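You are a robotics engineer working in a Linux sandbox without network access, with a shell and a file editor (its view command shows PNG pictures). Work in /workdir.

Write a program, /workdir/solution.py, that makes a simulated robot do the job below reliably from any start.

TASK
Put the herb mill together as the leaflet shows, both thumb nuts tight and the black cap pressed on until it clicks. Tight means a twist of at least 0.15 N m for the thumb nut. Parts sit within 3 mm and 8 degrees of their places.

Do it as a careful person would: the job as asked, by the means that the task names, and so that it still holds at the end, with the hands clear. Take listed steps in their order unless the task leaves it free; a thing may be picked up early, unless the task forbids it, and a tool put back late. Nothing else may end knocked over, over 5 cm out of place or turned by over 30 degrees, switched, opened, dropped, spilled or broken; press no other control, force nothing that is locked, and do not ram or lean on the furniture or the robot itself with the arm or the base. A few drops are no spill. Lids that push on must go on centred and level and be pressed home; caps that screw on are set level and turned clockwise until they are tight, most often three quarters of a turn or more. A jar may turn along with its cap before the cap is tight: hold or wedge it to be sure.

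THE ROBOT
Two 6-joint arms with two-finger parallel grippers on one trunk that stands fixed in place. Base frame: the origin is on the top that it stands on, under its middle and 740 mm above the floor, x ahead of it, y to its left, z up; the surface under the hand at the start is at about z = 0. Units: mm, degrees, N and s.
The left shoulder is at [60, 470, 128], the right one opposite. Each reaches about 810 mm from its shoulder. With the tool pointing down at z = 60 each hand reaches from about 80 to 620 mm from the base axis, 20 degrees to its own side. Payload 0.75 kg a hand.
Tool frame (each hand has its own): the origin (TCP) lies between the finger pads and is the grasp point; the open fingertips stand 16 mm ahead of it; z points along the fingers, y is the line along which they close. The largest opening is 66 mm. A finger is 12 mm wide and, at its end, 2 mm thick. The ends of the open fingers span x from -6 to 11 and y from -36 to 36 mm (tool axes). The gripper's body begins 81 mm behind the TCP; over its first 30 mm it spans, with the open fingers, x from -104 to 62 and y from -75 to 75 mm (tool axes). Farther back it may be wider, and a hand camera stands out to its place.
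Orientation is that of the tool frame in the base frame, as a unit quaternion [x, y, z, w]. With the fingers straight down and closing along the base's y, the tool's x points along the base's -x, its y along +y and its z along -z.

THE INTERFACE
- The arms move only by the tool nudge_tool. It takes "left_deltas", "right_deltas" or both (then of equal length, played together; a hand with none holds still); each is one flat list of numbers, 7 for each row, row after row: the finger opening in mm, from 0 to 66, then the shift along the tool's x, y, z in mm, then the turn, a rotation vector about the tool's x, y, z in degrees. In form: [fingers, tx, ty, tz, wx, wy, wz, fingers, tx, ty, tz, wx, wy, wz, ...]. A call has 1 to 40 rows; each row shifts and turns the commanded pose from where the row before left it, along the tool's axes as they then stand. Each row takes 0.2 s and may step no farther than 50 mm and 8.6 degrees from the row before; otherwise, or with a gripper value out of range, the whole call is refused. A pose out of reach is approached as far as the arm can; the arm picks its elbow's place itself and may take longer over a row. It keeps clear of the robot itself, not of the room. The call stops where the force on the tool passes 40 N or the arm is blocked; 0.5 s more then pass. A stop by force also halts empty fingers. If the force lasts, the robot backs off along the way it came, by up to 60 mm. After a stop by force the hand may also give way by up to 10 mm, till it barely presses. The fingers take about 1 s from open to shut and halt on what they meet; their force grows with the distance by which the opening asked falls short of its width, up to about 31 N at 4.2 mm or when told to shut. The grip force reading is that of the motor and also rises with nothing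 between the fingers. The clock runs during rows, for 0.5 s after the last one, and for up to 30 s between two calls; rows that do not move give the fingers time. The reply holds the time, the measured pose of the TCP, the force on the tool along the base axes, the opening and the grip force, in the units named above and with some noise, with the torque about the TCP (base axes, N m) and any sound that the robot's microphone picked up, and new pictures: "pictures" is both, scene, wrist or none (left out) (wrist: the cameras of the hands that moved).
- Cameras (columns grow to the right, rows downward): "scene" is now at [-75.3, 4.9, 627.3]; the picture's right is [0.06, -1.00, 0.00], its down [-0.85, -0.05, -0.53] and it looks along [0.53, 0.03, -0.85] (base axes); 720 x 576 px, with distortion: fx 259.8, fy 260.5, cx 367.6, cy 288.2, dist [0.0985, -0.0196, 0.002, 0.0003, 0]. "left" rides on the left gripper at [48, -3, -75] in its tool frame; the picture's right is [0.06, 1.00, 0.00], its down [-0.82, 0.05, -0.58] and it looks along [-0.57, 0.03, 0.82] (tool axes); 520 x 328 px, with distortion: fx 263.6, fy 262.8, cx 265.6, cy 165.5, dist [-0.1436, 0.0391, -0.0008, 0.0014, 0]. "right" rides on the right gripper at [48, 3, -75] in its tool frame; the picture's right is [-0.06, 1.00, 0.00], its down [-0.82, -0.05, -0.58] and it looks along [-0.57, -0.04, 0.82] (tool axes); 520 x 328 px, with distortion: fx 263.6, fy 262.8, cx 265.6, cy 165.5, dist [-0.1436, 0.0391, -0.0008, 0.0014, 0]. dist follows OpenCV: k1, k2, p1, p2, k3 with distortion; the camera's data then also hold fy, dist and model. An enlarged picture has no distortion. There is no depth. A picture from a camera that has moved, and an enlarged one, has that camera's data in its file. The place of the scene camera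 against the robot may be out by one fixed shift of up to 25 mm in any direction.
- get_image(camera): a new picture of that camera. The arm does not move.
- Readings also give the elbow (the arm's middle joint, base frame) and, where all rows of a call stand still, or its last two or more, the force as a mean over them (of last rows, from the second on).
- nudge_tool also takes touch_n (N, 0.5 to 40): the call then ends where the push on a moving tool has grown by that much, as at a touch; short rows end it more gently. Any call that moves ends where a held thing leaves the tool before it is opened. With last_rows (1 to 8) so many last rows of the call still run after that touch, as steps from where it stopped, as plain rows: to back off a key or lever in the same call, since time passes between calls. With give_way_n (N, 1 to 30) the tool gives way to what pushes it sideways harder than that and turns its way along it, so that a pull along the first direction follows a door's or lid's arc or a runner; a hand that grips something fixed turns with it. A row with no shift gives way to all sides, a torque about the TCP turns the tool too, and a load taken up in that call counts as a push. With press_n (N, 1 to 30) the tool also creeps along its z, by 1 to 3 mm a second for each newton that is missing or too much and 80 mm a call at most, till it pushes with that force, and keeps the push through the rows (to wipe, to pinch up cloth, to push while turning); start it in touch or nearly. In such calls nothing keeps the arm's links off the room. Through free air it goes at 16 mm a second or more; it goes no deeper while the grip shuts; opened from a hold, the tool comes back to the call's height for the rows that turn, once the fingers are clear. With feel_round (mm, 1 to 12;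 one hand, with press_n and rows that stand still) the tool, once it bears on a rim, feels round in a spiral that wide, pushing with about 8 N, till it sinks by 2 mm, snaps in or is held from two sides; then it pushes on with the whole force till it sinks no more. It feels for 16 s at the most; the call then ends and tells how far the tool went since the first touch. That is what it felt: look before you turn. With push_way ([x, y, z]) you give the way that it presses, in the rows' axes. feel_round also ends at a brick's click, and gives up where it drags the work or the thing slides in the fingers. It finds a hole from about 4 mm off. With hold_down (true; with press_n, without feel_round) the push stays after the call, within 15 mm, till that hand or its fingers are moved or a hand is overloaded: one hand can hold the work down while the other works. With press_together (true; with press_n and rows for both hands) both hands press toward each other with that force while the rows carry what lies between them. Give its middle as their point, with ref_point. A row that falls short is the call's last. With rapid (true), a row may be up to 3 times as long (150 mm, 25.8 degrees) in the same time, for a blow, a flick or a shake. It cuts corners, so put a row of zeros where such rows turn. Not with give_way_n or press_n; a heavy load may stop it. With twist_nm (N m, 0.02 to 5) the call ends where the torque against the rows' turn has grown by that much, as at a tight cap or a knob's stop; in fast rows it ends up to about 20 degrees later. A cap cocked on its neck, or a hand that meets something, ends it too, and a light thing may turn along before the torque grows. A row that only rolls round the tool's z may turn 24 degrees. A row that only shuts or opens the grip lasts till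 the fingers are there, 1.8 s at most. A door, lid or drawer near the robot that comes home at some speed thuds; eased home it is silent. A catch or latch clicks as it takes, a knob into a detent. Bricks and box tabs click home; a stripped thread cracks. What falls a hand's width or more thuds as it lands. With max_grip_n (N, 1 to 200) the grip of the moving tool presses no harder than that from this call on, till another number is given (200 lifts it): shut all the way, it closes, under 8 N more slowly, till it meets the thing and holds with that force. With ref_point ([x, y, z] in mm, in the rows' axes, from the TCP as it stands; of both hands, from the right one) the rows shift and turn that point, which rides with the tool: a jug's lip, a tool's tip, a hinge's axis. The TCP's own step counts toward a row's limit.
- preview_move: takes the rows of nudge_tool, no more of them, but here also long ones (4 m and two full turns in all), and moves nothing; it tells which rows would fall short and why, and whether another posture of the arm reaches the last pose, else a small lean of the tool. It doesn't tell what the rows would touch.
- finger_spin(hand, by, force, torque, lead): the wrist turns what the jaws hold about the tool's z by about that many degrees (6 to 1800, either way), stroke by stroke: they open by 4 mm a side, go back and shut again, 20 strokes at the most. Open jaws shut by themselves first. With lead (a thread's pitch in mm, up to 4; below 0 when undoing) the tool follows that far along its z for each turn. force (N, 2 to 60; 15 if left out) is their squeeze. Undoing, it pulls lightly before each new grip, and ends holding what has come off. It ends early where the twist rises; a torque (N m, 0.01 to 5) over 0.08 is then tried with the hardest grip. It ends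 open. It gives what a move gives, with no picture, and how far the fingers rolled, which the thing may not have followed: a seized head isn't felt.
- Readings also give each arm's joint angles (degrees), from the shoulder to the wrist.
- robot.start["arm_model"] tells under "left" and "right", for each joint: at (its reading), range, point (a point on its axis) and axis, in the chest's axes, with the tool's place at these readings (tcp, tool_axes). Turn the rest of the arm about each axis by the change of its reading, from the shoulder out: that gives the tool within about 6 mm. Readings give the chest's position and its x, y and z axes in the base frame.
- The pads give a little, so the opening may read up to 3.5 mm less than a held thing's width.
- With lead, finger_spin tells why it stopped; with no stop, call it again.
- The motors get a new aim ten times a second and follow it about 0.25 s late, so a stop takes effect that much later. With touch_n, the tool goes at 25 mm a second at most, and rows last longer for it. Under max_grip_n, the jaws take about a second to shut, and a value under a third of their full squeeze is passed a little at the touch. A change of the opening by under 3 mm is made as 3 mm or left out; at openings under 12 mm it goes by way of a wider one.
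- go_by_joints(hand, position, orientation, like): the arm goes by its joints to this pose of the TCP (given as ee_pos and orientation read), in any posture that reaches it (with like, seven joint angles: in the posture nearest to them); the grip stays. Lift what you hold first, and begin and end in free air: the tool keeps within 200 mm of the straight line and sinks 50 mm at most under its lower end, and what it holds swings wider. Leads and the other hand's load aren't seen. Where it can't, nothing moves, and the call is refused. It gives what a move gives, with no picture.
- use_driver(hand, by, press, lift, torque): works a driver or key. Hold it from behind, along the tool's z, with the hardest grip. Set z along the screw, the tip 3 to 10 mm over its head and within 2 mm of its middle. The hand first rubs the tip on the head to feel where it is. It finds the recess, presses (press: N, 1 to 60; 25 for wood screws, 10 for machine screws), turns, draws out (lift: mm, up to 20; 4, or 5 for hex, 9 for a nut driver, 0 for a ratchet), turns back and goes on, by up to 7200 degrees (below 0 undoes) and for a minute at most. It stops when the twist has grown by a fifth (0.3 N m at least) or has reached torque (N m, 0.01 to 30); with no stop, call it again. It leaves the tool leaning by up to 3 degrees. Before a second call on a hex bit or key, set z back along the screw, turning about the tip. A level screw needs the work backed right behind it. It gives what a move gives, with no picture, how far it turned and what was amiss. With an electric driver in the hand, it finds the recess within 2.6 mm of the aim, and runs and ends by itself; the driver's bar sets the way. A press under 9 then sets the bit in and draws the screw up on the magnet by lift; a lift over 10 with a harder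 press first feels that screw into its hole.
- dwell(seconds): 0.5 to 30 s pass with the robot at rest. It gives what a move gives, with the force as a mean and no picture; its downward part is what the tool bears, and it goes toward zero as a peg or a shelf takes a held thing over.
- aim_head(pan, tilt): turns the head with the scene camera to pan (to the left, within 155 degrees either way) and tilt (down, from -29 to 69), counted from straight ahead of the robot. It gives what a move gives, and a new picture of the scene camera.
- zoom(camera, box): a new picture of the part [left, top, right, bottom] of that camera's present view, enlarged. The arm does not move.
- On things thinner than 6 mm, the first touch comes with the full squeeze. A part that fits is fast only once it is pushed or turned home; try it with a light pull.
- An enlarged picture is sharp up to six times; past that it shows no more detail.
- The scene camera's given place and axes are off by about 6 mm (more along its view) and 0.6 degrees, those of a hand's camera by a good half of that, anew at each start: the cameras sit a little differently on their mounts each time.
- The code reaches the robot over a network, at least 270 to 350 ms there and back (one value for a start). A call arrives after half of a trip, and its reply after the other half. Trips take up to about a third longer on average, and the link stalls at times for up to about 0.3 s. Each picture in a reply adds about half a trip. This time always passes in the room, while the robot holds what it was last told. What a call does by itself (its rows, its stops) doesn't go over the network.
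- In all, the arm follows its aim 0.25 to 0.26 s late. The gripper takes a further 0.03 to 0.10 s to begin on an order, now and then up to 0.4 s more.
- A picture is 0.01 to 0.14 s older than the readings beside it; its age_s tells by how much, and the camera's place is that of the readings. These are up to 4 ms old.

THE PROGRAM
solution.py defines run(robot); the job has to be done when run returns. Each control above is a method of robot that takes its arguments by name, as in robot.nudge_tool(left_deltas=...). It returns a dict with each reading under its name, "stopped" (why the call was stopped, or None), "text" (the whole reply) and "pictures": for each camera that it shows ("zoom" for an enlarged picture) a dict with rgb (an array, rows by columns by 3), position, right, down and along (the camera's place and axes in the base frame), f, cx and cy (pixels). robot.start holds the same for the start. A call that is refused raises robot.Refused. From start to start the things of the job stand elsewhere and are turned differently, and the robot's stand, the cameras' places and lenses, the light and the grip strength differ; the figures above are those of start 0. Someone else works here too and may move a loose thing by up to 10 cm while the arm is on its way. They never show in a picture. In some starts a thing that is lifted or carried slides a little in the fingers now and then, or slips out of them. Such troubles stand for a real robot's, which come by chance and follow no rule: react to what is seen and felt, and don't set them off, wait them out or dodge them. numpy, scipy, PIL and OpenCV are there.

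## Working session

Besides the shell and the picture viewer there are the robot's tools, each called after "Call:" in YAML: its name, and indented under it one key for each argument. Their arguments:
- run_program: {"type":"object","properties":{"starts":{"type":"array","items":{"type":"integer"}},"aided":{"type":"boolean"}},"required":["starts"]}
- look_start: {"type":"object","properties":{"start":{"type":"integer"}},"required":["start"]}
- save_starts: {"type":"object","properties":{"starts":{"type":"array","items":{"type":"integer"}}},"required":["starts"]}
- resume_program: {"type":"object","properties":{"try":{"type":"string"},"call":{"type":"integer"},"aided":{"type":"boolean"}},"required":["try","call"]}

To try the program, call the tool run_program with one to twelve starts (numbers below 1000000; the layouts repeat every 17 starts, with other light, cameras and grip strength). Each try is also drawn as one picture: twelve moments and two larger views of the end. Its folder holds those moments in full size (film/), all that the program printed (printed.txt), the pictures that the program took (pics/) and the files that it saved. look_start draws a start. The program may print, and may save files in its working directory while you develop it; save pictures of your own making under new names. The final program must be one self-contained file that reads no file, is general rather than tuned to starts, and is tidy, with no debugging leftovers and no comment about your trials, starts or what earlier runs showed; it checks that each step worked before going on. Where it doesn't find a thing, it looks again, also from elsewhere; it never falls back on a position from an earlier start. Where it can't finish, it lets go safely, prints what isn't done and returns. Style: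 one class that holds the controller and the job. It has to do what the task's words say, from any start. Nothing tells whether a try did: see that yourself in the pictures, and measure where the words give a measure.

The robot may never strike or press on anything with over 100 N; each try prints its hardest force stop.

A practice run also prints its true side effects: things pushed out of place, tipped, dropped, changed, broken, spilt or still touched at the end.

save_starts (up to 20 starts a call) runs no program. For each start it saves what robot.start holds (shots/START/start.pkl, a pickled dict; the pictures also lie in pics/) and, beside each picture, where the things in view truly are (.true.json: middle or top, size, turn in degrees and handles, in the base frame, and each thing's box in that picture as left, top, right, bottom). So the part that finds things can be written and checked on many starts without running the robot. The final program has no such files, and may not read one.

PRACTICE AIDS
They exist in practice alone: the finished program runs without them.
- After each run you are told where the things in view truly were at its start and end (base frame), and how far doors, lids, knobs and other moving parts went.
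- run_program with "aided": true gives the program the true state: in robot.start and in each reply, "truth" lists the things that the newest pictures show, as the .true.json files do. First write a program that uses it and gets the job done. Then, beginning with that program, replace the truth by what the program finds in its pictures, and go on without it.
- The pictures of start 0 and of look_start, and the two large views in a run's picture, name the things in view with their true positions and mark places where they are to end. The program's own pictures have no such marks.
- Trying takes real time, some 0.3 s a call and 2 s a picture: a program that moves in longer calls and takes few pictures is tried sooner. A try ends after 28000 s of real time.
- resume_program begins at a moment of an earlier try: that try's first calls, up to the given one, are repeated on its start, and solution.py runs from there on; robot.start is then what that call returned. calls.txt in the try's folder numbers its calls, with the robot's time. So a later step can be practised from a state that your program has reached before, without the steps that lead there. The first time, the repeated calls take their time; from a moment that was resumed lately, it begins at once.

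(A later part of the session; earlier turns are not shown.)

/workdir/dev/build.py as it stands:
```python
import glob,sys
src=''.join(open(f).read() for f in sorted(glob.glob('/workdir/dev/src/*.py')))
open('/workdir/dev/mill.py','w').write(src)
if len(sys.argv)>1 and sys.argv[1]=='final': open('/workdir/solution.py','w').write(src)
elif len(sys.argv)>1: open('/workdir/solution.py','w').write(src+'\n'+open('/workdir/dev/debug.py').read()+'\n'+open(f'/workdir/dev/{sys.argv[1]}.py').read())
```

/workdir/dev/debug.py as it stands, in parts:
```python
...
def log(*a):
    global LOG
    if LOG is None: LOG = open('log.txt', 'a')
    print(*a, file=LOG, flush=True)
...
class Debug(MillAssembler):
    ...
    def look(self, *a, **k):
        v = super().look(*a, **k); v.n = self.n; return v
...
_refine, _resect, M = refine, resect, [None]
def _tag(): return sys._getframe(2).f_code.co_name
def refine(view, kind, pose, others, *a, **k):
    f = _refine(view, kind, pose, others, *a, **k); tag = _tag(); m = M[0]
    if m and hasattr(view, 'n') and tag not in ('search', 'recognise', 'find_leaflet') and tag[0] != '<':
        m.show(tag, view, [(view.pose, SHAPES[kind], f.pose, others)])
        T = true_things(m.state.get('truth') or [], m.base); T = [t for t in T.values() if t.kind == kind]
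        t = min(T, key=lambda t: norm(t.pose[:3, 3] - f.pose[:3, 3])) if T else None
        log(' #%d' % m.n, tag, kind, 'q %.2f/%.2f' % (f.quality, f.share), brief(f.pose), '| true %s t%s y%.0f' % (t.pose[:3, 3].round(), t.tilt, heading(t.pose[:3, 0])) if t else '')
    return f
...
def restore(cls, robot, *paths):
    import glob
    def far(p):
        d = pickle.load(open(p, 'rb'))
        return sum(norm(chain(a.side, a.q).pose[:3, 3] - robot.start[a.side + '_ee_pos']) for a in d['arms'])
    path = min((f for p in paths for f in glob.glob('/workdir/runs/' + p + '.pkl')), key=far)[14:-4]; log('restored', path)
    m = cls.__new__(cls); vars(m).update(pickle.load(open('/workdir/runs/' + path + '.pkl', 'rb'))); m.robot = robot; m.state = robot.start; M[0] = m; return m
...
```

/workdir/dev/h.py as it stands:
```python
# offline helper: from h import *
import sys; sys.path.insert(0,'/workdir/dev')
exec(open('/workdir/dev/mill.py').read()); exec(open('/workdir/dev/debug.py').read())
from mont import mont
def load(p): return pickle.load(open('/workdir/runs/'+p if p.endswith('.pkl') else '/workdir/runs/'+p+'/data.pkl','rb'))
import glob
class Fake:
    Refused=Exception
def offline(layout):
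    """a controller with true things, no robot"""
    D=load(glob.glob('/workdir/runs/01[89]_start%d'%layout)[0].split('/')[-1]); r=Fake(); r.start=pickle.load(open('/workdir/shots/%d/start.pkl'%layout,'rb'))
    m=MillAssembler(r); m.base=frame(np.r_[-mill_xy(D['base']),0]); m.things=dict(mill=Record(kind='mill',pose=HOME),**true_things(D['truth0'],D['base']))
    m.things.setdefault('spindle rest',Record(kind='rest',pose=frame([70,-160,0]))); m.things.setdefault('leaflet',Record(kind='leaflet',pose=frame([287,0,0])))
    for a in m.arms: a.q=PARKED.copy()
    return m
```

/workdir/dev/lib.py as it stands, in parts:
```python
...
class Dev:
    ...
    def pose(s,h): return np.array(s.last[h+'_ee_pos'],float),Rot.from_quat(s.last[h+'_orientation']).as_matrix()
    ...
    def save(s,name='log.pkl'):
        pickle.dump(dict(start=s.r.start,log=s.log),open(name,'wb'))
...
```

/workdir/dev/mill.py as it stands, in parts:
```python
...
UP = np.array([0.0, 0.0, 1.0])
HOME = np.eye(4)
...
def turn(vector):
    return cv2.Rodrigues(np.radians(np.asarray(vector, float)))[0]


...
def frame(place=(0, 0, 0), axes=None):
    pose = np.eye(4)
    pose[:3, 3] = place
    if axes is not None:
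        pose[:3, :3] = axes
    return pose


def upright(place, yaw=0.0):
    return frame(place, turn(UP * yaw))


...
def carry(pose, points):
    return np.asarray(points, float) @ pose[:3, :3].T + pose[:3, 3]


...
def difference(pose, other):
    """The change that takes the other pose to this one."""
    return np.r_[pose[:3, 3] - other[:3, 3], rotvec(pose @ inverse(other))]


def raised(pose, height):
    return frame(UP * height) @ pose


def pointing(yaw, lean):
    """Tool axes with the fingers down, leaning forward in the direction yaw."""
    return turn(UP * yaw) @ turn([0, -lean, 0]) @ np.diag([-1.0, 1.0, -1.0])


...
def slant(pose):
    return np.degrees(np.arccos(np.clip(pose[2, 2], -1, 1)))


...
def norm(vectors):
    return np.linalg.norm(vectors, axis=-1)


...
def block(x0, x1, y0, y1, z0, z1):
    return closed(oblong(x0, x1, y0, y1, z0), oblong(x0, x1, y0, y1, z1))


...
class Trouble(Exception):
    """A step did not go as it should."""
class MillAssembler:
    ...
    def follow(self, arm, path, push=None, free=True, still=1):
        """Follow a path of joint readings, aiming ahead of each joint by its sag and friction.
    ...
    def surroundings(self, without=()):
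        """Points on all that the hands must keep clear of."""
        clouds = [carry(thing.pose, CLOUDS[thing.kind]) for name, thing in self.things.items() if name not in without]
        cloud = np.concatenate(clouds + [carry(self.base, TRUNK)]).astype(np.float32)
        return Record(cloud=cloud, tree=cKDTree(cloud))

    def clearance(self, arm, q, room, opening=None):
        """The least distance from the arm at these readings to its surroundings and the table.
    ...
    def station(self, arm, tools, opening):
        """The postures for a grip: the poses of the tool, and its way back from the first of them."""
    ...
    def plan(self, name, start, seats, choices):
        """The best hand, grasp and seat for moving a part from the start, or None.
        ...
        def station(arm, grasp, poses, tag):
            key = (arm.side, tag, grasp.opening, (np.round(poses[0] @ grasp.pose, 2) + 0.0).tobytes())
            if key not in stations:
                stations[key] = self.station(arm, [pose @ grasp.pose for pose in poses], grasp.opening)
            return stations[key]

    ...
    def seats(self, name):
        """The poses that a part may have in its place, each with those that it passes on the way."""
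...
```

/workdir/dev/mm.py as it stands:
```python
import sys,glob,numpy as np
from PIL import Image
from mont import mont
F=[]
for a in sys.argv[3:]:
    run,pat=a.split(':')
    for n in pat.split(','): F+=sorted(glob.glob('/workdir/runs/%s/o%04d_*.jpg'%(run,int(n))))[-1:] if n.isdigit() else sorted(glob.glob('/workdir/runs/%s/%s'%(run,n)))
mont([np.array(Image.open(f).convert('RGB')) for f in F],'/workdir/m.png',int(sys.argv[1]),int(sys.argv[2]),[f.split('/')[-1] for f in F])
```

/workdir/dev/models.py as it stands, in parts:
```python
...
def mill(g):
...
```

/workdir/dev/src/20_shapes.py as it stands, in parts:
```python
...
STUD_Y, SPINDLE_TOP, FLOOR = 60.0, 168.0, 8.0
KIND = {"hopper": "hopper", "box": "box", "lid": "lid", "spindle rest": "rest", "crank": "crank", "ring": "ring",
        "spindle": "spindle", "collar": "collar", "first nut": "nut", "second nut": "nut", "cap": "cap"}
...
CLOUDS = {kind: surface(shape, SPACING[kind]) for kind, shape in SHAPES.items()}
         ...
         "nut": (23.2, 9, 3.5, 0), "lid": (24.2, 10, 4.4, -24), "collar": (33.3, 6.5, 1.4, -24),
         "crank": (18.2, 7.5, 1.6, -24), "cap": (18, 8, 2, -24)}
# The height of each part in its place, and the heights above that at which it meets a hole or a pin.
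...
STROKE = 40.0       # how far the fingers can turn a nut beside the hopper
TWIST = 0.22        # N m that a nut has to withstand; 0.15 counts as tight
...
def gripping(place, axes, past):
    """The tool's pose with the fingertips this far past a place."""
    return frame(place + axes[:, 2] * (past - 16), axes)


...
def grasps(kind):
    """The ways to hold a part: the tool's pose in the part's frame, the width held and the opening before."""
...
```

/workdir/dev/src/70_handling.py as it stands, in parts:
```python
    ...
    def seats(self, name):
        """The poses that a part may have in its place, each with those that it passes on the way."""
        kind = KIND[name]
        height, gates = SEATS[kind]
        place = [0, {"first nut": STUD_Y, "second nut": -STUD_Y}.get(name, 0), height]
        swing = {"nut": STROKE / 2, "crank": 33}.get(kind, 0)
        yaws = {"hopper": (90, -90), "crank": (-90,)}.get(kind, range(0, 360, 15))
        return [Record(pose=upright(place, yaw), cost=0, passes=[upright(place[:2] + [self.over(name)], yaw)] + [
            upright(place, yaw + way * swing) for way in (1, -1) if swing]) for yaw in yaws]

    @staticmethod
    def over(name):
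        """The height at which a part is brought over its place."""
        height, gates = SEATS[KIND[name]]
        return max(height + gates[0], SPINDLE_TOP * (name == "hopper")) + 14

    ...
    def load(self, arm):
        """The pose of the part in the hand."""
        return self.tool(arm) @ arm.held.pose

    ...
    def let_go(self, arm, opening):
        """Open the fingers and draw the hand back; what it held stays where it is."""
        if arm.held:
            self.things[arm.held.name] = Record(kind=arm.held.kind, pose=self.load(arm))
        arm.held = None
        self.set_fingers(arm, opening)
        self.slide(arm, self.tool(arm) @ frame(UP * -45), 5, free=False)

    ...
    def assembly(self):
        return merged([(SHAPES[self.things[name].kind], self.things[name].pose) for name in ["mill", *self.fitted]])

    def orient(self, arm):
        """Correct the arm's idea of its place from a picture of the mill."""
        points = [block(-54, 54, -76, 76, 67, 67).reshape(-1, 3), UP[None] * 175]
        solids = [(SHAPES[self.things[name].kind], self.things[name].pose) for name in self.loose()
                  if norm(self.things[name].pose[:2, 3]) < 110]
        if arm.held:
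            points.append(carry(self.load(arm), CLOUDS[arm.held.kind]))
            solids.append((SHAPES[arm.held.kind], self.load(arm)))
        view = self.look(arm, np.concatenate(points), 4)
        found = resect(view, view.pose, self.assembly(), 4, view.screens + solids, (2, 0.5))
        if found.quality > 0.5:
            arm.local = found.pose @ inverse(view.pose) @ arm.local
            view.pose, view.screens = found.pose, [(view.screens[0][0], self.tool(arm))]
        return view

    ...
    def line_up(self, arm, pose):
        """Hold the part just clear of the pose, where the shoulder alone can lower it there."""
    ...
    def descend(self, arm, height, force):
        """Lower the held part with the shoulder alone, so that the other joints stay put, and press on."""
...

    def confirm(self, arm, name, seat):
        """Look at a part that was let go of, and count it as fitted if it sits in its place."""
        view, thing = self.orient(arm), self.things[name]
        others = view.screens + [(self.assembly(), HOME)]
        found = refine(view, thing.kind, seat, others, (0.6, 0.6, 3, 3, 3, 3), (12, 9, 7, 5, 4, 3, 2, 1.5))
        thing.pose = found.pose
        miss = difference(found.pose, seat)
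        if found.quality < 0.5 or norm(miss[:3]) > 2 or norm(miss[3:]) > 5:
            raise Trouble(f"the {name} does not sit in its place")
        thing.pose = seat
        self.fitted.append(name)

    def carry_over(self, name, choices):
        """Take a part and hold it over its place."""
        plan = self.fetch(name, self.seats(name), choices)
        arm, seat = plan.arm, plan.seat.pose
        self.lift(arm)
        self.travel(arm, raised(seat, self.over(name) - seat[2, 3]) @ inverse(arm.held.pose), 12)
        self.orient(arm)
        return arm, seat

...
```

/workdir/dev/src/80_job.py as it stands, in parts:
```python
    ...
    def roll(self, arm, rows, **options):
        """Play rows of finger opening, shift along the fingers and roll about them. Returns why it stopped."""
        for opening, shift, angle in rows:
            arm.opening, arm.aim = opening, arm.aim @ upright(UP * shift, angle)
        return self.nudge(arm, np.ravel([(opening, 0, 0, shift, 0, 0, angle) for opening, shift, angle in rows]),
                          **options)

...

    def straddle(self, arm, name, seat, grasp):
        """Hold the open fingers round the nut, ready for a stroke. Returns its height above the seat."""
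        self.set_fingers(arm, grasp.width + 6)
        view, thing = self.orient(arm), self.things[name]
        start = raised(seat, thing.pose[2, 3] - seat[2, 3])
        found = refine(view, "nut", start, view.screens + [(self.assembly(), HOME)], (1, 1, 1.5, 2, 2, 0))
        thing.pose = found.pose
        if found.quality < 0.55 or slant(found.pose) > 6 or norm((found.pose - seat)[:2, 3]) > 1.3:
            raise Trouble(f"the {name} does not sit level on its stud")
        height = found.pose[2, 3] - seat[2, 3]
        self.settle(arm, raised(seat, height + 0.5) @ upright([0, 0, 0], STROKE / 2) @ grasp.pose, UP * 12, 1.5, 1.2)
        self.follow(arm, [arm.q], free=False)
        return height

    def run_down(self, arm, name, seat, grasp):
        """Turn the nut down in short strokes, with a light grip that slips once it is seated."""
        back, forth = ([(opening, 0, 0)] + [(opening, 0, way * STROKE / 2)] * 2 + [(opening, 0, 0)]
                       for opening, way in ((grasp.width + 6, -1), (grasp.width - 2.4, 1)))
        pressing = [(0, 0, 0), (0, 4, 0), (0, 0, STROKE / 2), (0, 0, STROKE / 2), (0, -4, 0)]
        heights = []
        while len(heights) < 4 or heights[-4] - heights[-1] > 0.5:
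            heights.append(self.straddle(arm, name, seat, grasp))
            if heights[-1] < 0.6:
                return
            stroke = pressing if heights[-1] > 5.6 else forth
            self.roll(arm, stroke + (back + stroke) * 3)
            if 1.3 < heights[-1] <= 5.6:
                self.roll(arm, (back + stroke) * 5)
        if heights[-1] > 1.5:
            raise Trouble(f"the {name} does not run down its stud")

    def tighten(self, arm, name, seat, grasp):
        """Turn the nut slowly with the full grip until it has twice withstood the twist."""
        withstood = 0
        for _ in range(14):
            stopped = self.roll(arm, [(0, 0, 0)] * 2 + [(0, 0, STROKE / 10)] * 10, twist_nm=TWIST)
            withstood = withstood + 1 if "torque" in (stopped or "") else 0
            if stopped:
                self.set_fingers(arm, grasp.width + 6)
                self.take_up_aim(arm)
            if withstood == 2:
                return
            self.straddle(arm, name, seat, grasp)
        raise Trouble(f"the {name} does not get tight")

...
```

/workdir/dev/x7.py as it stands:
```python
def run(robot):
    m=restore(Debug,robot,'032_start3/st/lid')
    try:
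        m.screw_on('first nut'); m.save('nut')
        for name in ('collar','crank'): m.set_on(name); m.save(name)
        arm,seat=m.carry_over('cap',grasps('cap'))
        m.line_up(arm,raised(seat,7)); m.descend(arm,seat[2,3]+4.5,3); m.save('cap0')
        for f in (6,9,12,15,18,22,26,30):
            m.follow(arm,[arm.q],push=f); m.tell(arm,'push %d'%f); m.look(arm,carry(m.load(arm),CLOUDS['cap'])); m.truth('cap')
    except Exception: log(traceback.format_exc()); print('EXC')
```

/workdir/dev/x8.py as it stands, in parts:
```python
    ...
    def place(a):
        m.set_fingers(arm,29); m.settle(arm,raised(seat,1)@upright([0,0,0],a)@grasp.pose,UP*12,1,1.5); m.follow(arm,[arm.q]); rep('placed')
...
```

```bash
cd /workdir/dev; cat > t18.py <<'E'
from h import *
m=offline(3)
for n in ('spindle','ring','hopper'):
    m.things[n].pose=m.seats(n)[0].pose; m.fitted.append(n)
V=[g for g in grasps('nut') if slant(g.pose)>179]
for L in (3,1,5,11,8):
  m=offline(L)
  for n in ('spindle','ring','hopper'):
    m.things[n].pose=m.seats(n)[0].pose; m.fitted.append(n)
  for name in ('first nut','second nut'):
    room=m.surroundings([name]); out=[]
    for arm in m.arms:
        for yaw in range(0,360,15):
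            s=m.seats(name)[0]; g=[g for g in V if norm(difference(g.pose,gripping(UP*9,pointing(yaw,0),5.5)))<.1][0]
            st=m.station(arm,[p@g.pose for p in [s.pose,*s.passes]],g.opening)
            if st:
                c=min(m.clearance(arm,q,room,g.opening) for q in st.postures)
                if c>0: out.append('%s%d:%.1f/%.1f'%(arm.side[0],yaw,c,st.strain))
    p=m.plan(name,m.things[name].pose,m.seats(name),V)
    print(L,name,out, p and p.cost)
E
python3 t18.py
```

```text
3 first nut ['l90:0.5/1.3', 'l270:1.0/0.3'] None
3 second nut ['r90:1.0/0.9', 'r270:0.5/2.2'] 4.186964803913897
1 first nut ['l90:0.5/0.8', 'l270:1.0/0.1'] None
1 second nut ['l90:1.0/2.5', 'l270:0.5/1.2'] None
5 first nut ['l90:0.5/1.3', 'l270:1.0/0.1'] None
5 second nut ['l270:0.5/0.6', 'r90:1.0/2.0'] 8.062719541315959
11 first nut ['l90:0.5/2.1', 'l270:1.0/0.2'] None
11 second nut ['l270:0.5/3.3', 'r90:1.0/0.5'] None
8 first nut ['l270:1.0/0.3'] None
8 second nut ['l270:0.5/1.6', 'r90:1.0/2.7'] None
```

```bash
cd /workdir/dev; python3 - <<'E'
p='src/70_handling.py'; s=open(p).read()
old=s[s.index('        place = [0, {"first nut"'):s.index('    @staticmethod\n    def over(')]
new='''        taken = [self.things[other].pose[1, 3] for other in self.fitted]
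        places = [y for y in (STUD_Y, -STUD_Y) if y not in taken] if kind == "nut" else [0]
        swing = {"nut": STROKE / 2, "crank": 33}.get(kind, 0)
        yaws = {"hopper": (90, -90), "crank": (-90,)}.get(kind, range(0, 360, 15))
        return [Record(pose=upright([0, y, height], yaw), cost=0, passes=[upright([0, y, self.over(name)], yaw)] + [
            upright([0, y, height], yaw + way * swing) for way in (1, -1) if swing]) for y, yaw in product(places, yaws)]

'''
s=s.replace(old,new); open(p,'w').write(s)
p='src/80_job.py'; s=open(p).read()
s=s.replace('''    def straddle(self, arm, name, seat, grasp):
        """Hold the open fingers round the nut, ready for a stroke. Returns its height above the seat."""''','''    def straddle(self, arm, name, seat, grasp, stroke=STROKE):
        """Hold the open fingers round the nut, ready for a stroke. Returns its height above the seat."""''')
s=s.replace("raised(seat, height + 0.5) @ upright([0, 0, 0], STROKE / 2)","raised(seat, height + 0.5) @ upright([0, 0, 0], stroke / 2)")
s=s.replace('''        for _ in range(14):
            stopped = self.roll(arm, [(0, 0, 0)] * 2 + [(0, 0, STROKE / 10)] * 10, twist_nm=TWIST)
''','''        for _ in range(18):
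            self.straddle(arm, name, seat, grasp, 24)
            stopped = self.roll(arm, [(0, 0, 0)] * 2 + [(0, 0, 3)] * 8, twist_nm=TWIST)
''').replace('''                return
            self.straddle(arm, name, seat, grasp)
''','''                return
''').replace("heights[-1] < 0.6","heights[-1] < 0.5")
open(p,'w').write(s)
E
sed -i "s#032_start3/st/lid#032_start3/st/nut#; s#('collar','crank')#('lid','collar','crank')#" x7.py; python3 build.py x7
```

```text
(no output)
```

Call:
resume_program:
  try: "032_start3"
  call: 277
  aided: true

```text
start 3: the program ran to its end; ended at 1160 s after 189 calls; force stops 0; side effects: none; picture: runs/035_start3/film.png
truly, at the start (base frame, mm): mill box middle [208.0, 121.0, 19.0], turned 71.0 degrees; burr spindle middle [486.0, -112.0, 58.0], turned 164.0 degrees; burr ring middle [338.0, -116.0, 10.0], turned -105.0 degrees; mill hopper middle [463.0, 61.0, 24.0], turned 86.0 degrees; hopper lid middle [312.0, 251.0, 8.0], turned 37.0 degrees; setting collar middle [436.0, -292.0, 5.0], turned 113.0 degrees; crank handle middle [336.0, -243.0, 17.0], turned 114.0 degrees; thumb nut middle [273.0, -197.0, 7.0], turned 85.0 degrees; thumb nut middle [248.0, -64.0, 7.0], turned -82.0 degrees; spindle cap middle [224.0, -22.0, 8.0], turned 61.0 degrees; spindle rest middle [420.0, -130.0, 11.0], turned -90.0 degrees; leaflet middle [631.0, -1.0, 133.0], turned -88.0 degrees
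truly, at the end (base frame, mm): mill box middle [208.0, 121.0, 19.0], turned 71.0 degrees; burr spindle middle [351.0, 30.0, 111.0], turned 150.0 degrees; mill hopper middle [351.0, 30.0, 100.0], turned 90.0 degrees; hopper lid middle [351.0, 30.0, 132.0], turned 111.0 degrees; setting collar middle [351.0, 30.0, 144.0], turned -97.0 degrees; crank handle middle [351.0, -2.0, 163.0], turned -90.0 degrees; thumb nut middle [350.0, 90.0, 89.0], turned -65.0 degrees; thumb nut middle [350.0, -30.0, 89.0], turned -84.0 degrees; spindle cap middle [224.0, -22.0, 8.0], turned 61.0 degrees; spindle rest middle [420.0, -130.0, 11.0], turned -90.0 degrees; leaflet middle [631.0, -1.0, 133.0], turned -88.0 degrees
EXC
```

```bash
cd /workdir; grep -v -E "orient|settle" runs/035_start3/log.txt | cut -c1-170
```

```text
restored 032_start3/st/nut
PLAN first nut right cost 5.4 lean 8 to [-125.    4.    0.] [array([ 56.,  13., 115.,  -9.,  55., 121.]), array([ 69.,  41.,  67.,   8.,  71., -84.])]
 #280 inspect nut q 0.96/1.00 [ -77.5 -229.3   -1.4] t0.2 y0.0 | true [ -77. -227.    0.] t0 y85
 #282 inspect nut q 0.87/1.00 [ -77.4 -229.6   -1.6] t0.2 y0.0 | true [ -77. -227.    0.] t0 y85
 #286 regard nut q 0.90/1.00 [ -78.5 -230.8   23.9] t1.1 y0.3 | true [ -78. -228.   25.] t0 y85
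 #286 regard nut q 0.87/1.00 [ -78.3 -231.1   23.7] t0.3 y0.3 | true [ -78. -228.   25.] t0 y85
 #289 regard nut q 0.92/1.00 [-125.7    3.7   26.1] t0.5 y-149.6 | true [-123.    3.   26.] t1 y-65
 #289 regard nut q 0.92/1.00 [-125.8    3.7   26. ] t0.6 y-149.6 | true [-123.    3.   26.] t1 y-65
 #290 bring t723 [-124.8    4.4   -0.7] t0.2 y-150.3 F [1.8 0.3 9.4] Mz -0.05 w 22.7 lag [ 0.2 -0.4 -0.2 -0.1 -0.1 -0.3]
 #292 let_go t728 tool [-118.6    1.2   64.4] F [ 0.2  2.2 -1.8] Mz 0.08 w 37.6 lag [-0.5 -2.1 -1.3 -0.1  0.4  0.4]
 #293 inspect nut q 0.91/1.00 [-124.8    4.7   -1.1] t0.2 y-150.0 | true [-122.    4.    0.] t0 y-65
PLAN first nut left cost 3.5 lean 0 to [ 0. 60. 82.] [array([ 70.,  30.,  87.,  -3.,  63., -22.]), array([ 54.,  27.,  76.,  -3.,  77., -39.])]
 #297 inspect nut q 0.95/1.00 [-121.8    3.7   -2.1] t0.2 y-150.0 | true [-122.    4.    0.] t0 y-65
 #299 inspect nut q 0.90/1.00 [-121.8    3.6   -2.1] t0.3 y-150.0 | true [-122.    4.    0.] t0 y-65
 #303 regard nut q 0.85/1.00 [-121.7    4.    21.3] t1.1 y-150.0 | true [-122.    4.   23.] t0 y-65
 #303 regard nut q 0.75/1.00 [-121.7    3.8   21.2] t0.1 y-150.0 | true [-122.    4.   23.] t0 y-65
 #306 bring t762 [-0.7 59.7 93.4] t0.3 y-130.4 F [0.  0.1 1.3] Mz -0.06 w 22.7 lag [ 0.1 -0.5 -0.2  0.1 -0.   0.4]
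 #308 regard nut q 0.81/1.00 [-1.1 59.6 93.2] t0.2 y-130.2 | true [-1. 60. 93.] t1 y-46
 #308 regard nut q 0.78/1.00 [-1.  59.2 93. ] t1.8 y-130.3 | true [-1. 60. 93.] t1 y-46
 #311 descend t768 [-0.2 59.8 87.3] t0.8 y-130.3 F [-1.2  1.6  2.1] Mz -0.01 w 22.7 lag [-0.1 -0.3 -0.1  0.1 -0.1 -0.1]
 #314 straddle nut q 0.91/1.00 [-0.6 60.2 88.3] t0.6 y-150.0 | true [ 0. 60. 88.] t0 y-86
 #320 straddle nut q 0.94/1.00 [-0.4 60.2 88. ] t0.6 y-150.0 | true [ 0. 60. 88.] t0 y122
 #326 straddle nut q 0.93/1.00 [-0.4 60.3 87.6] t0.7 y-150.0 | true [ 0. 60. 87.] t0 y-29
 #332 straddle nut q 0.90/1.00 [-0.4 60.3 86.7] t0.5 y-150.0 | true [ 0. 60. 86.] t0 y-10
 #338 straddle nut q 0.91/1.00 [-0.4 60.4 85.9] t0.7 y-150.0 | true [ 0. 60. 85.] t0 y5
 #344 straddle nut q 0.94/1.00 [-0.4 60.4 84.9] t0.4 y-150.0 | true [ 0. 60. 84.] t0 y27
 #350 straddle nut q 0.94/1.00 [-0.5 60.3 83.9] t0.5 y-150.0 | true [ 0. 60. 83.] t0 y53
 #356 straddle nut q 0.95/1.00 [-0.5 60.2 82.9] t0.4 y-150.0 | true [ 0. 60. 82.] t0 y71
 #361 straddle nut q 0.93/1.00 [-0.5 60.1 82.3] t0.6 y-150.0 | true [ 0. 60. 82.] t0 y-60
 #365 straddle nut q 0.93/1.00 [-0.4 59.8 81.9] t0.3 y-150.0 | true [ 0. 60. 82.] t0 y-60
  #368 nudge_tool stopped in row 5 (left hand): the torque grew by the amount asked; the commanded pose is now the measured one
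 #372 straddle nut q 0.90/1.00 [-0.3 59.8 81.9] t0.5 y-150.0 | true [ 0. 60. 82.] t0 y-65
  #375 nudge_tool stopped in row 5 (left hand): the torque grew by the amount asked; the commanded pose is now the measured one
 #379 let_go t992 tool [ -0.9  58.4 143.5] F [-0.1  0.1 -2.1] Mz -0.04 w 29.5 lag [ 0.  -2.  -0.8 -0.1  0.1  0.2]
 #380 confirm nut q 0.95/0.97 [-0.2 60.  82.5] t1.4 y-150.0 | true [ 0. 60. 82.] t0 y-65
=== checkpoint nut call 380 clock 991.6 cpu 16
PLAN lid left cost 0.8 lean 24 to [  0.   0. 124.] [array([ 32.,  20., 109.,  16.,  70.,  35.]), array([ 52.,  22.,  79.,  15.,  62., 133.])]
 #383 inspect lid q 0.86/0.92 [-35.8 222.3  -0.3] t0.2 y0.0 | true [-38. 221.   0.] t0 y37
 #385 inspect lid q 0.89/0.88 [-35.9 222.4  -0.7] t0.2 y0.0 | true [-38. 221.   0.] t0 y37
 #390 regard lid q 0.95/0.78 [-36.2 222.   23. ] t0.4 y-0.1 | true [-38. 220.  24.] t0 y37
 #390 regard lid q 0.95/0.78 [-36.2 222.   23. ] t0.5 y-0.0 | true [-38. 220.  24.] t0 y37
 #393 bring t1022 [ -1.3   1.1 171.8] t0.3 y74.7 F [ 3.6 -3.4 -0.6] Mz 0.06 w 24.6 lag [ 0.3 -1.8 -0.  -0.1 -0.3 -0.1]
 #395 regard lid q 0.96/0.79 [ -1.6   0.3 171.3] t0.6 y74.8 | true [ -1.   0. 171.] t1 y111
 #395 regard lid q 0.96/0.79 [ -1.6   0.2 171.3] t0.7 y74.8 | true [ -1.   0. 171.] t1 y111
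 #399 descend t1030 [ -1.    1.3 160.8] t1.6 y74.4 F [-1.5  1.5  0.1] Mz 0.01 w 24.4 lag [ 0.1 -0.5 -0.4  0.1 -0.  -0. ]
 #400 bring t1034 [ -0.3   1.3 123.5] t0.1 y74.8 F [ 1.2 -1.3 10.7] Mz 0.05 w 24.4 lag [-0.   0.1  0.3 -0.   0.  -0.1]
 #403 let_go t1040 tool [ -1.3  24.1 182.9] F [ 0.2 -0.5 -2.7] Mz 0.02 w 38.5 lag [-0.2 -1.7 -1.1 -0.1  0.1  0.5]
 #404 confirm lid q 0.83/0.85 [  0.5   0.4 124.8] t0.9 y75.0 | true [  1.   0. 124.] t0 y111
=== checkpoint lid call 404 clock 1040.0 cpu 19
PLAN collar right cost 1.3 lean 32 to [  0.   0. 139.] [array([ 41.,  26., 101., -36.,  65., -60.]), array([ 53.,  27.,  71.,  21.,  58., 135.])]
 #408 inspect collar q 0.94/1.00 [  83.6 -321.1   -0.9] t0.1 y0.0 | true [  86. -322.    0.] t0 y113
 #410 inspect collar q 0.96/1.00 [  83.5 -321.3   -1.5] t0.3 y0.0 | true [  86. -322.    0.] t0 y113
 #414 regard collar q 0.96/1.00 [  84.1 -321.7   24.4] t0.6 y-0.1 | true [  86. -322.   26.] t0 y113
 #414 regard collar q 0.95/1.00 [  84.2 -321.9   24.3] t1.8 y-0.1 | true [  86. -322.   26.] t0 y113
 #418 bring t1078 [ -0.7   0.1 172.5] t0.4 y150.0 F [0.8 1.6 1.4] Mz 0.00 w 32.8 lag [-0.5 -0.2 -1.1  0.3  0.4 -0. ]
 #420 regard collar q 0.95/1.00 [ -0.5   0.5 172.9] t0.5 y150.1 | true [  0.   0. 171.] t1 y-97
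 #420 regard collar q 0.92/1.00 [ -0.6   0.7 172.9] t1.4 y150.1 | true [  0.   0. 171.] t1 y-97
 #424 descend t1086 [  1.1  -0.1 162.5] t0.8 y150.2 F [0.  0.  0.9] Mz -0.07 w 32.8 lag [-0.1 -0.3 -1.   0.1  0.5  0.2]
 #425 bring t1089 [  0.4   0.4 140.7] t0.5 y150.1 F [1.5 1.  9.7] Mz 0.01 w 32.8 lag [-0.2  0.2 -0.2 -0.6  0.4  0.4]
 #428 let_go t1096 tool [ -1.1 -29.9 199.6] F [3.7 5.2 0.1] Mz 0.01 w 47.7 lag [-0.7 -1.6 -0.6  0.2  0.1  0.3]
 #429 confirm collar q 0.93/0.88 [  0.1   0.1 140.6] t2.3 y150.0 | true [  1.   1. 139.] t0 y-97
=== checkpoint collar call 429 clock 1095.8 cpu 22
PLAN crank right cost 4.2 lean 24 to [  0.   0. 149.] [array([ 44.,  23., 103., -17.,  73., 147.]), array([60., 28., 65., -0., 64., -1.])]
 #432 inspect crank q 0.79/0.97 [  -3.5 -302.4    0.7] t0.5 y114.6 | true [  -2. -300.    0.] t0 y114
 #434 inspect crank q 0.70/0.92 [  -3.7 -302.9   -0.4] t0.4 y114.4 | true [  -2. -300.    0.] t0 y114
 #441 regard crank q 0.80/0.79 [  -1.2 -298.4   25.7] t0.5 y114.1 | true [  -0. -296.   26.] t1 y114
 #441 regard crank q 0.79/0.79 [  -1.2 -298.4   25.7] t0.5 y114.1 | true [  -0. -296.   26.] t1 y114
 #444 bring t1129 [  0.6  -0.7 171.1] t0.3 y-90.3 F [0.3 0.7 2. ] Mz -0.06 w 15.2 lag [-0.5 -0.  -1.7  0.   1.  -0.3]
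 #446 regard crank q 0.77/0.79 [  0.1  -0.7 171.2] t0.2 y-90.5 | true [  2.  -2. 171.] t0 y-90
 #446 regard crank q 0.77/0.79 [  0.1  -0.8 171.2] t0.3 y-90.5 | true [  2.  -2. 171.] t0 y-90
 #450 descend t1137 [ -0.4   0.2 160.5] t0.7 y-90.8 F [1.7 1.5 1.6] Mz 0.02 w 15.2 lag [-0.3  0.2 -2.2 -0.   1.5  0.1]
 #451 bring t1138 [ -0.4  -0.6 164.5] t0.3 y-90.1 F [3.3 7.1 1.5] Mz -0.07 w 15.2 lag [-0.6 -1.3 -1.7  0.1  0.8 -0.1]
 #453 regard crank q 0.79/0.79 [ -0.3  -0.6 164.6] t0.4 y-90.1 | true [  1.  -2. 164.] t1 y-90
 #453 regard crank q 0.80/0.79 [ -0.3  -0.5 164.5] t0.5 y-90.0 | true [  1.  -2. 164.] t1 y-90
 #461 descend t1152 [ -0.6   0.2 151.9] t1.3 y-90.1 F [ 1.1 -0.3  1.4] Mz 0.00 w 15.2 lag [-0.3 -0.1 -1.6 -0.1  0.8  0.3]
 #462 bring t1154 [  0.3  -0.7 149. ] t0.1 y-90.1 F [4.9 6.6 3.6] Mz 0.00 w 15.2 lag [ 0.1 -1.2 -1.  -0.2  0.9  0.1]
 #465 let_go t1159 tool [ -8.  -17.9 215.1] F [ 0.9  3.1 -1.9] Mz 0.01 w 32.1 lag [-0.4 -1.6 -1.8 -0.2  0.5  0.1]
 #466 confirm crank q 0.49/0.69 [ -0.2   0.  148.5] t3.8 y-91.0 | true [  1.  -2. 141.] t8 y-90
Traceback (most recent call last):
  File "solution.py", line 1673, in run
    for name in ('lid','collar','crank'): m.set_on(name); m.save(name)
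                                          ~~~~~~~~^^^^^^
  File "solution.py", line 1488, in set_on
    self.confirm(arm, name, seat)
    ~~~~~~~~~~~~^^^^^^^^^^^^^^^^^
  File "solution.py", line 1465, in confirm
    raise Trouble(f"the {name} does not sit in its place")
<run_path>.Trouble: the crank does not sit in its place
```

```bash
cd /workdir/dev; python3 mm.py 3 600 035_start3:434,446,453,o0466_*; python3 - <<'E'
from PIL import Image
im=Image.open('/workdir/runs/035_start3/film.png'); print(im.size)
a=Image.open('/workdir/m.png'); w,h=im.size; b=im.crop((0,int(h*0.58),w,h)); b=b.resize((a.width,int(b.height*a.width/b.width)))
c=Image.new('RGB',(a.width,a.height+b.height)); c.paste(a,(0,0)); c.paste(b,(0,a.height)); c.save('/workdir/m.png')
E
```

```text
(1280, 1000)
```

View /workdir/m.png

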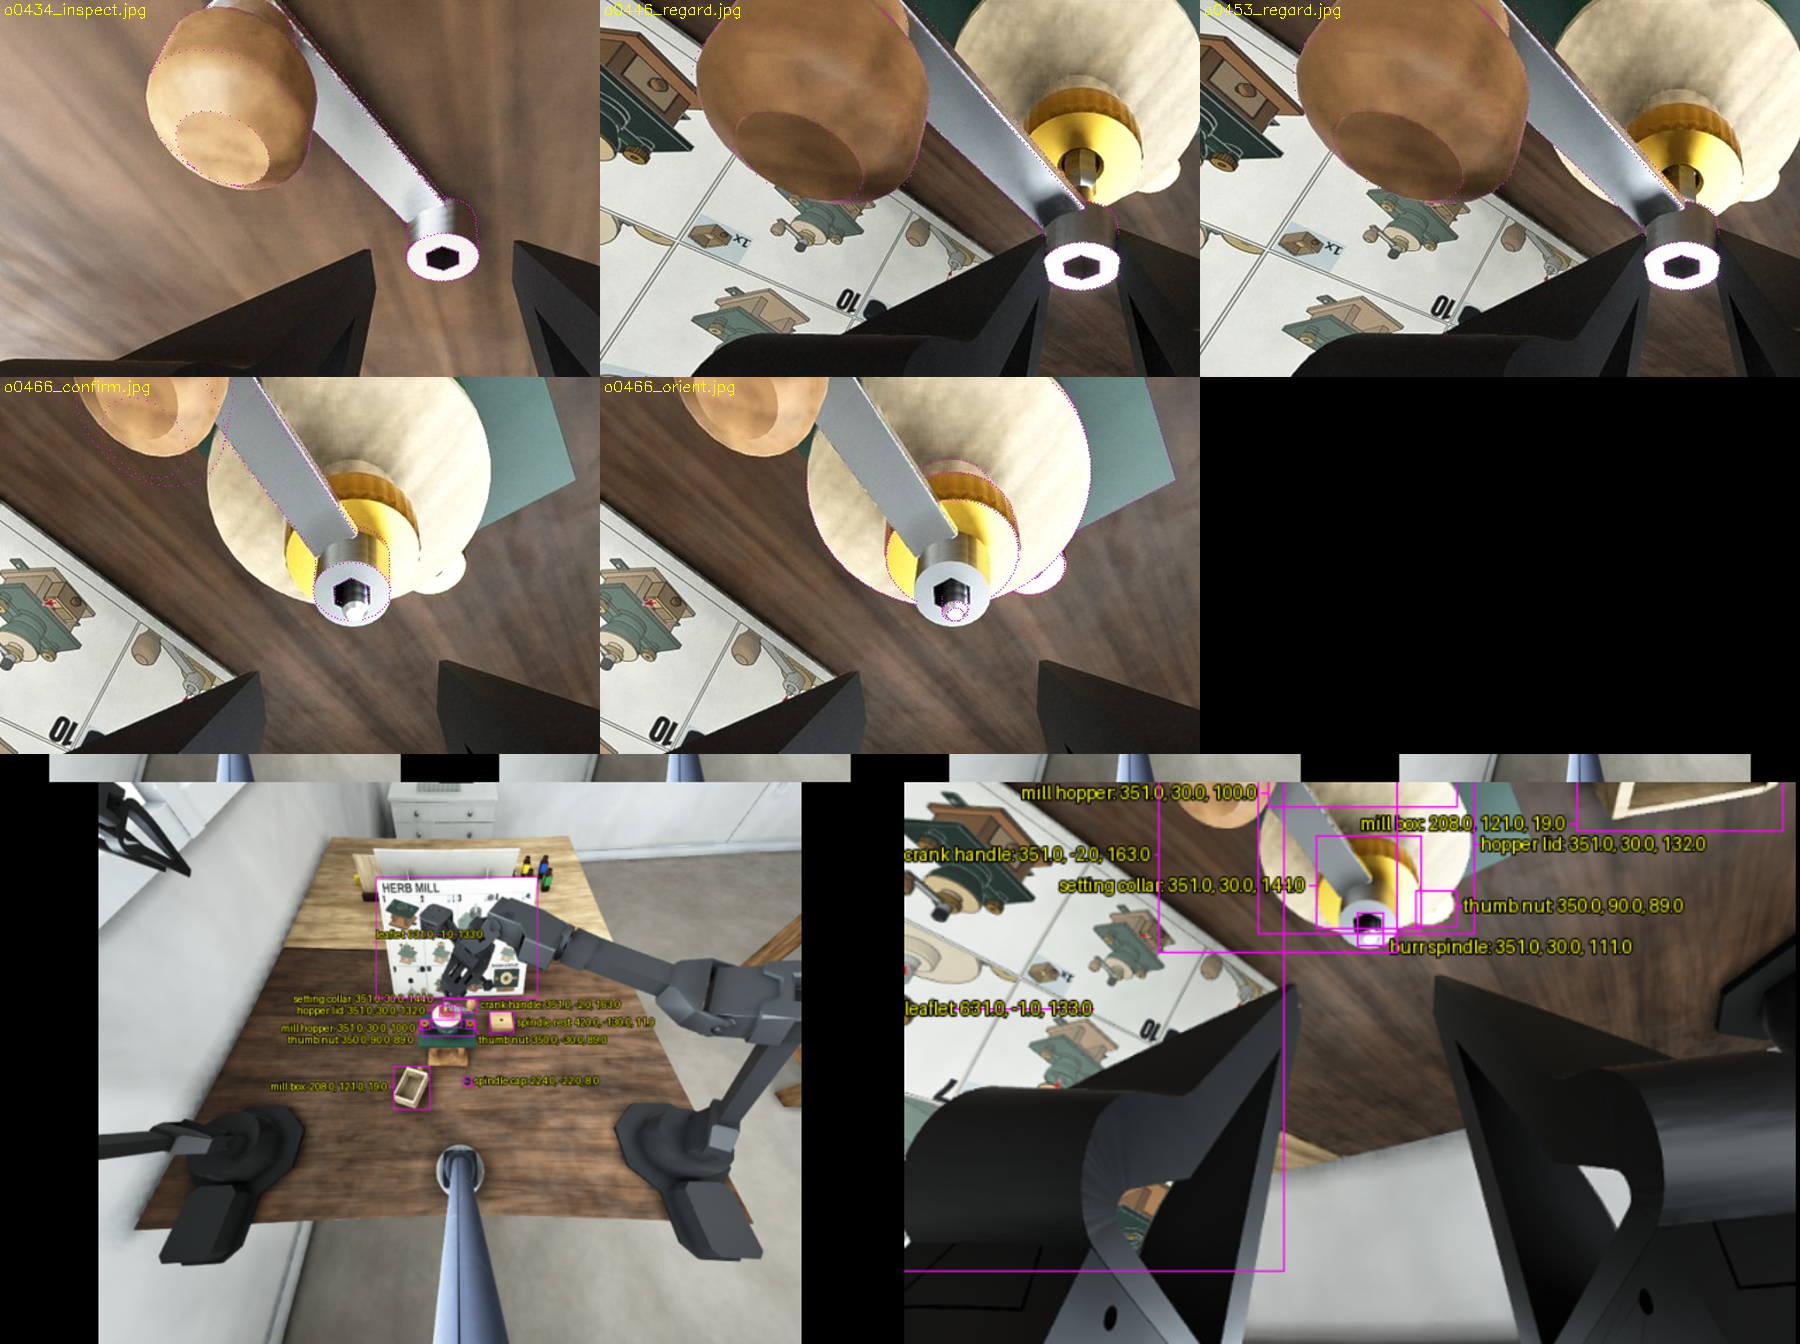

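```bash
cd /workdir/dev; python3 - <<'E'
p='src/70_handling.py'; s=open(p).read()
old=s[s.index('    def confirm('):s.index('    def carry_over(')]
new='''    def confirm(self, arm, name, seat):
        """Look at a part that was let go of, and count it as fitted if it sits in its place."""
        view, thing = self.orient(arm, carry(seat, CLOUDS[KIND[name]])), self.things[name]
        others = view.screens + [(self.assembly(), HOME)]
        sags = (0, 4, 8) if name == "crank" else (0,)      # the crank hangs in its play until the cap is on
        found = max((refine(view, thing.kind, seat @ frame(axes=turn([0, sag, 0])), others, (0.6, 0.6, 3, 3, 3, 3),
                            (12, 9, 7, 5, 4, 3, 2, 1.5)) for sag in sags), key=lambda trial: trial.quality)
        thing.pose = found.pose
        miss = difference(found.pose, seat)
        if found.quality < 0.5 or norm(miss[:3]) > 2.5 or norm(miss[3:]) > 5 + max(sags):
            raise Trouble(f"the {name} does not sit in its place")
        thing.pose = found.pose if name == "crank" else seat
        self.fitted.append(name)

'''
s=s.replace(old,new)
s=s.replace('''    def orient(self, arm):
        """Correct the arm's idea of its place from a picture of the mill."""
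        points = [block(-54, 54, -76, 76, 67, 67).reshape(-1, 3), UP[None] * 175]
''','''    def orient(self, arm, *points):
        """Correct the arm's idea of its place from a picture of the mill and of the points."""
        points = [block(-54, 54, -76, 76, 67, 67).reshape(-1, 3), UP[None] * 175, *points]
''')
s=s.replace('''        taken = [self.things[other].pose[1, 3] for other in self.fitted]''','''        taken = [self.things[other].pose[1, 3] for other in self.fitted if KIND[other] == "nut"]''')
open(p,'w').write(s)
p='src/20_shapes.py'; s=open(p).read()
s=s.replace('"crank": (18.2, 7.5','"crank": (17.5, 7.5')
open(p,'w').write(s)
p='debug.py'; s=open(p).read()
s=s.replace('''def _tag(): return sys._getframe(2).f_code.co_name''','''def _tag():
    f = sys._getframe(2)
    return (f.f_back if f.f_code.co_name[0] == '<' else f).f_code.co_name''')
open(p,'w').write(s)
E
cat > x7.py <<'E'
def run(robot):
    m=restore(Debug,robot,'035_start3/st/465'); arm=m.arms[1]
    try:
        m.confirm(arm,'crank',upright([0,0,149],-90)); m.save('crank')
        arm,seat=m.carry_over('cap',grasps('cap'))
        m.line_up(arm,raised(seat,7)); m.descend(arm,seat[2,3]+4.5,3); m.save('cap0')
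        for f in (6,9,12,15,18,22,26,30):
            m.follow(arm,[arm.q],push=f); m.tell(arm,'push %d'%f); m.look(arm,carry(m.load(arm),CLOUDS['cap'])); m.truth('cap','crank','spindle')
        m.follow(arm,[arm.q],free=False); m.let_go(arm,32); m.confirm(arm,'cap',seat);  m.truth('cap','crank'); m.save('cap')
    except Exception: log(traceback.format_exc()); print('EXC')
E
python3 build.py x7
```

```text
(no output)
```

Call:
resume_program:
  try: "035_start3"
  call: 466
  aided: true

```text
start 3: the program ran to its end; ended at 1227 s after 45 calls; force stops 0; side effects: none; picture: runs/036_start3/film.png
truly, at the start (base frame, mm): mill box middle [208.0, 121.0, 19.0], turned 71.0 degrees; burr spindle middle [486.0, -112.0, 58.0], turned 164.0 degrees; burr ring middle [338.0, -116.0, 10.0], turned -105.0 degrees; mill hopper middle [463.0, 61.0, 24.0], turned 86.0 degrees; hopper lid middle [312.0, 251.0, 8.0], turned 37.0 degrees; setting collar middle [436.0, -292.0, 5.0], turned 113.0 degrees; crank handle middle [336.0, -243.0, 17.0], turned 114.0 degrees; thumb nut middle [273.0, -197.0, 7.0], turned 85.0 degrees; thumb nut middle [248.0, -64.0, 7.0], turned -82.0 degrees; spindle cap middle [224.0, -22.0, 8.0], turned 61.0 degrees; spindle rest middle [420.0, -130.0, 11.0], turned -90.0 degrees; leaflet middle [631.0, -1.0, 133.0], turned -88.0 degrees
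truly, at the end (base frame, mm): mill box middle [208.0, 121.0, 19.0], turned 71.0 degrees; mill hopper middle [351.0, 30.0, 100.0], turned 90.0 degrees; hopper lid middle [351.0, 29.0, 132.0], turned 111.0 degrees; setting collar middle [351.0, 29.0, 144.0], turned -97.0 degrees; crank handle middle [351.0, -2.0, 165.0], turned -91.0 degrees; thumb nut middle [350.0, 90.0, 89.0], turned -65.0 degrees; thumb nut middle [350.0, -30.0, 89.0], turned -84.0 degrees; spindle cap middle [352.0, 29.0, 169.0], turned 43.0 degrees; spindle rest middle [420.0, -130.0, 11.0], turned -90.0 degrees; leaflet middle [631.0, -1.0, 133.0], turned -88.0 degrees
```

```bash
cd /workdir; grep -v -E "orient" runs/036_start3/log.txt | cut -c1-220
```

```text
restored 035_start3/st/465
 #466 confirm crank q 0.49/0.70 [ -0.2   0.  149. ] t3.6 y-90.9 | true [  1.  -2. 141.] t8 y-90
 #466 confirm crank q 0.89/0.68 [ -0.2   0.1 151.1] t8.3 y-90.0 | true [  1.  -2. 141.] t8 y-90
 #466 confirm crank q 0.89/0.68 [ -0.2   0.2 151.1] t8.4 y-90.0 | true [  1.  -2. 141.] t8 y-90
=== checkpoint crank call 466 clock 1159.6 cpu 2
PLAN cap right cost 2.3 lean 32 to [  0.   0. 161.] [array([ 60.,  22., 109.,  42.,  34., 101.]), array([ 53.,  27.,  67.,  21.,  62., 137.])]
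 #469 inspect cap q 0.92/1.00 [-126.6  -55.1   -3.3] t0.2 y0.0 | true [-126.  -52.    0.] t0 y61
 #471 inspect cap q 0.92/1.00 [-126.4  -55.2   -3.6] t0.4 y0.0 | true [-126.  -52.    0.] t0 y61
 #476 settle t1180 tool [-125.2  -62.2   14.5] F [ 0.9  1.3 -2.9] Mz 0.00 w 32.1 lag [-0.3 -1.7 -0.9 -0.5  0.2  0.5]
 #479 regard cap q 0.86/1.00 [-124.7  -54.    23.2] t0.2 y0.0 | true [-124.  -51.   27.] t0 y61
 #479 regard cap q 0.86/1.00 [-124.7  -53.9   23.3] t0.3 y0.0 | true [-124.  -51.   27.] t0 y61
 #482 bring t1192 [  0.3  -1.4 170. ] t0.3 y-15.5 F [1.2 1.  1.6] Mz -0.02 w 16.7 lag [-0.4 -0.2 -1.2 -0.1  0.8  0.3]
 #484 regard cap q 0.88/1.00 [ -0.3  -1.7 169.9] t0.2 y-15.4 | true [  1.  -1. 172.] t1 y46
 #484 regard cap q 0.88/1.00 [ -0.3  -1.7 169.8] t0.3 y-15.4 | true [  1.  -1. 172.] t1 y46
 #489 settle t1200 [  0.1  -0.3 171.8] t0.8 y-16.2 F [-0.2 -1.5 -2. ] Mz 0.04 w 16.7 lag [-0.1 -1.2 -1.4 -0.   0.2  0.7]
 #490 descend t1203 [ -0.5  -0.3 161.9] t1.7 y-16.2 F [-2.  -3.4  0.1] Mz 0.00 w 16.7 lag [-0.2 -0.4 -1.  -0.2  0.2  0.5]
=== checkpoint cap0 call 490 clock 1202.6 cpu 6
 #491 push 6 t1204 [ -1.1  -1.5 160.7] t2.2 y-16.4 F [1.7 2.  2.7] Mz -0.01 w 16.7 lag [-0.1 -0.5 -0.9 -0.4  0.7  0.6]
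   truth {'spindle': '[ 1.  0. 53.] yaw 150 tilt 1', 'crank': '[  1.   -2.5 144. ] yaw -90 tilt 5', 'cap': '[  1.  -1. 163.] yaw 45 tilt 2'}
 #493 push 9 t1206 [ -1.1  -2.1 160.5] t2.2 y-16.7 F [2.8 3.3 4.3] Mz -0.03 w 16.7 lag [-0.2  0.  -0.8 -0.4  1.5  0.5]
   truth {'spindle': '[ 1.  0. 53.] yaw 150 tilt 1', 'crank': '[  1.   -3.5 145. ] yaw -90 tilt 4', 'cap': '[  1.  -1. 162.] yaw 45 tilt 3'}
 #495 push 12 t1208 [ -1.3  -2.4 160.3] t2.3 y-16.8 F [6.4 7.9 8.4] Mz 0.05 w 16.7 lag [-0.1  0.3 -0.4 -0.7  1.7  0.7]
   truth {'spindle': '[ 1.  0. 53.] yaw 150 tilt 1', 'crank': '[  1.   -2.5 145. ] yaw -90 tilt 4', 'cap': '[  1.  -2. 162.] yaw 44 tilt 3'}
  #497 nudge_tool heard: snap
 #497 push 15 t1210 [ -1.4  -2.3 159.8] t2.7 y-17.2 F [3.2 5.7 8.1] Mz -0.09 w 16.9 lag [-0.1  0.5  0.1 -0.9  2.   0.3]
   truth {'spindle': '[ 0. -1. 53.] yaw 150 tilt 1', 'crank': '[  1.   -2.5 147. ] yaw -90 tilt 2', 'cap': '[  1.  -1. 161.] yaw 44 tilt 2'}
 #499 push 18 t1212 [ -1.   -1.8 159.2] t3.1 y-17.2 F [ 1.2  4.5 11.9] Mz -0.10 w 16.9 lag [-0.   0.6  0.8 -1.2  1.9  0.8]
   truth {'spindle': '[ 1. -1. 53.] yaw 150 tilt 1', 'crank': '[  1.51  -2.5  147.  ] yaw -91 tilt 2', 'cap': '[  1.  -1. 161.] yaw 44 tilt 2'}
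 #501 push 22 t1214 [ -1.1  -2.  159.2] t3.3 y-17.2 F [ 2.9  5.9 15.5] Mz -0.10 w 16.9 lag [-0.1  1.4  1.  -1.1  2.5  0.7]
   truth {'spindle': '[ 1. -1. 53.] yaw 150 tilt 1', 'crank': '[  0.51  -2.5  147.  ] yaw -91 tilt 2', 'cap': '[  1.  -1. 161.] yaw 44 tilt 2'}
 #503 push 26 t1216 [ -1.   -2.5 159.1] t3.5 y-17.2 F [ 2.8  7.6 17.7] Mz -0.07 w 16.9 lag [-0.1  1.9  1.2 -1.4  3.   0.7]
   truth {'spindle': '[ 1. -1. 53.] yaw 150 tilt 1', 'crank': '[  1.51  -2.5  147.  ] yaw -91 tilt 2', 'cap': '[  1.  -2. 162.] yaw 44 tilt 2'}
 #505 push 30 t1219 [ -1.3  -2.7 158.8] t3.8 y-17.3 F [ 5.2 10.5 21.9] Mz -0.16 w 16.9 lag [-0.1  2.4  1.5 -1.7  3.5  0.7]
   truth {'spindle': '[ 1. -1. 53.] yaw 150 tilt 1', 'crank': '[  1.51  -2.5  147.  ] yaw -91 tilt 2', 'cap': '[  1.  -2. 162.] yaw 43 tilt 2'}
 #509 let_go t1226 tool [  3.2 -30.3 220.6] F [ 0.9  1.1 -1.7] Mz 0.02 w 31.9 lag [-0.4 -1.6 -1.7 -0.1  0.6  0.7]
 #510 confirm cap q 0.98/0.83 [  0.   -0.1 158.8] t0.6 y-15.0 | true [  2.  -1. 162.] t1 y43
   truth {'crank': '[  1.51  -2.5  147.  ] yaw -91 tilt 2', 'cap': '[  2.  -1. 162.] yaw 43 tilt 1'}
=== checkpoint cap call 510 clock 1226.1 cpu 7
```

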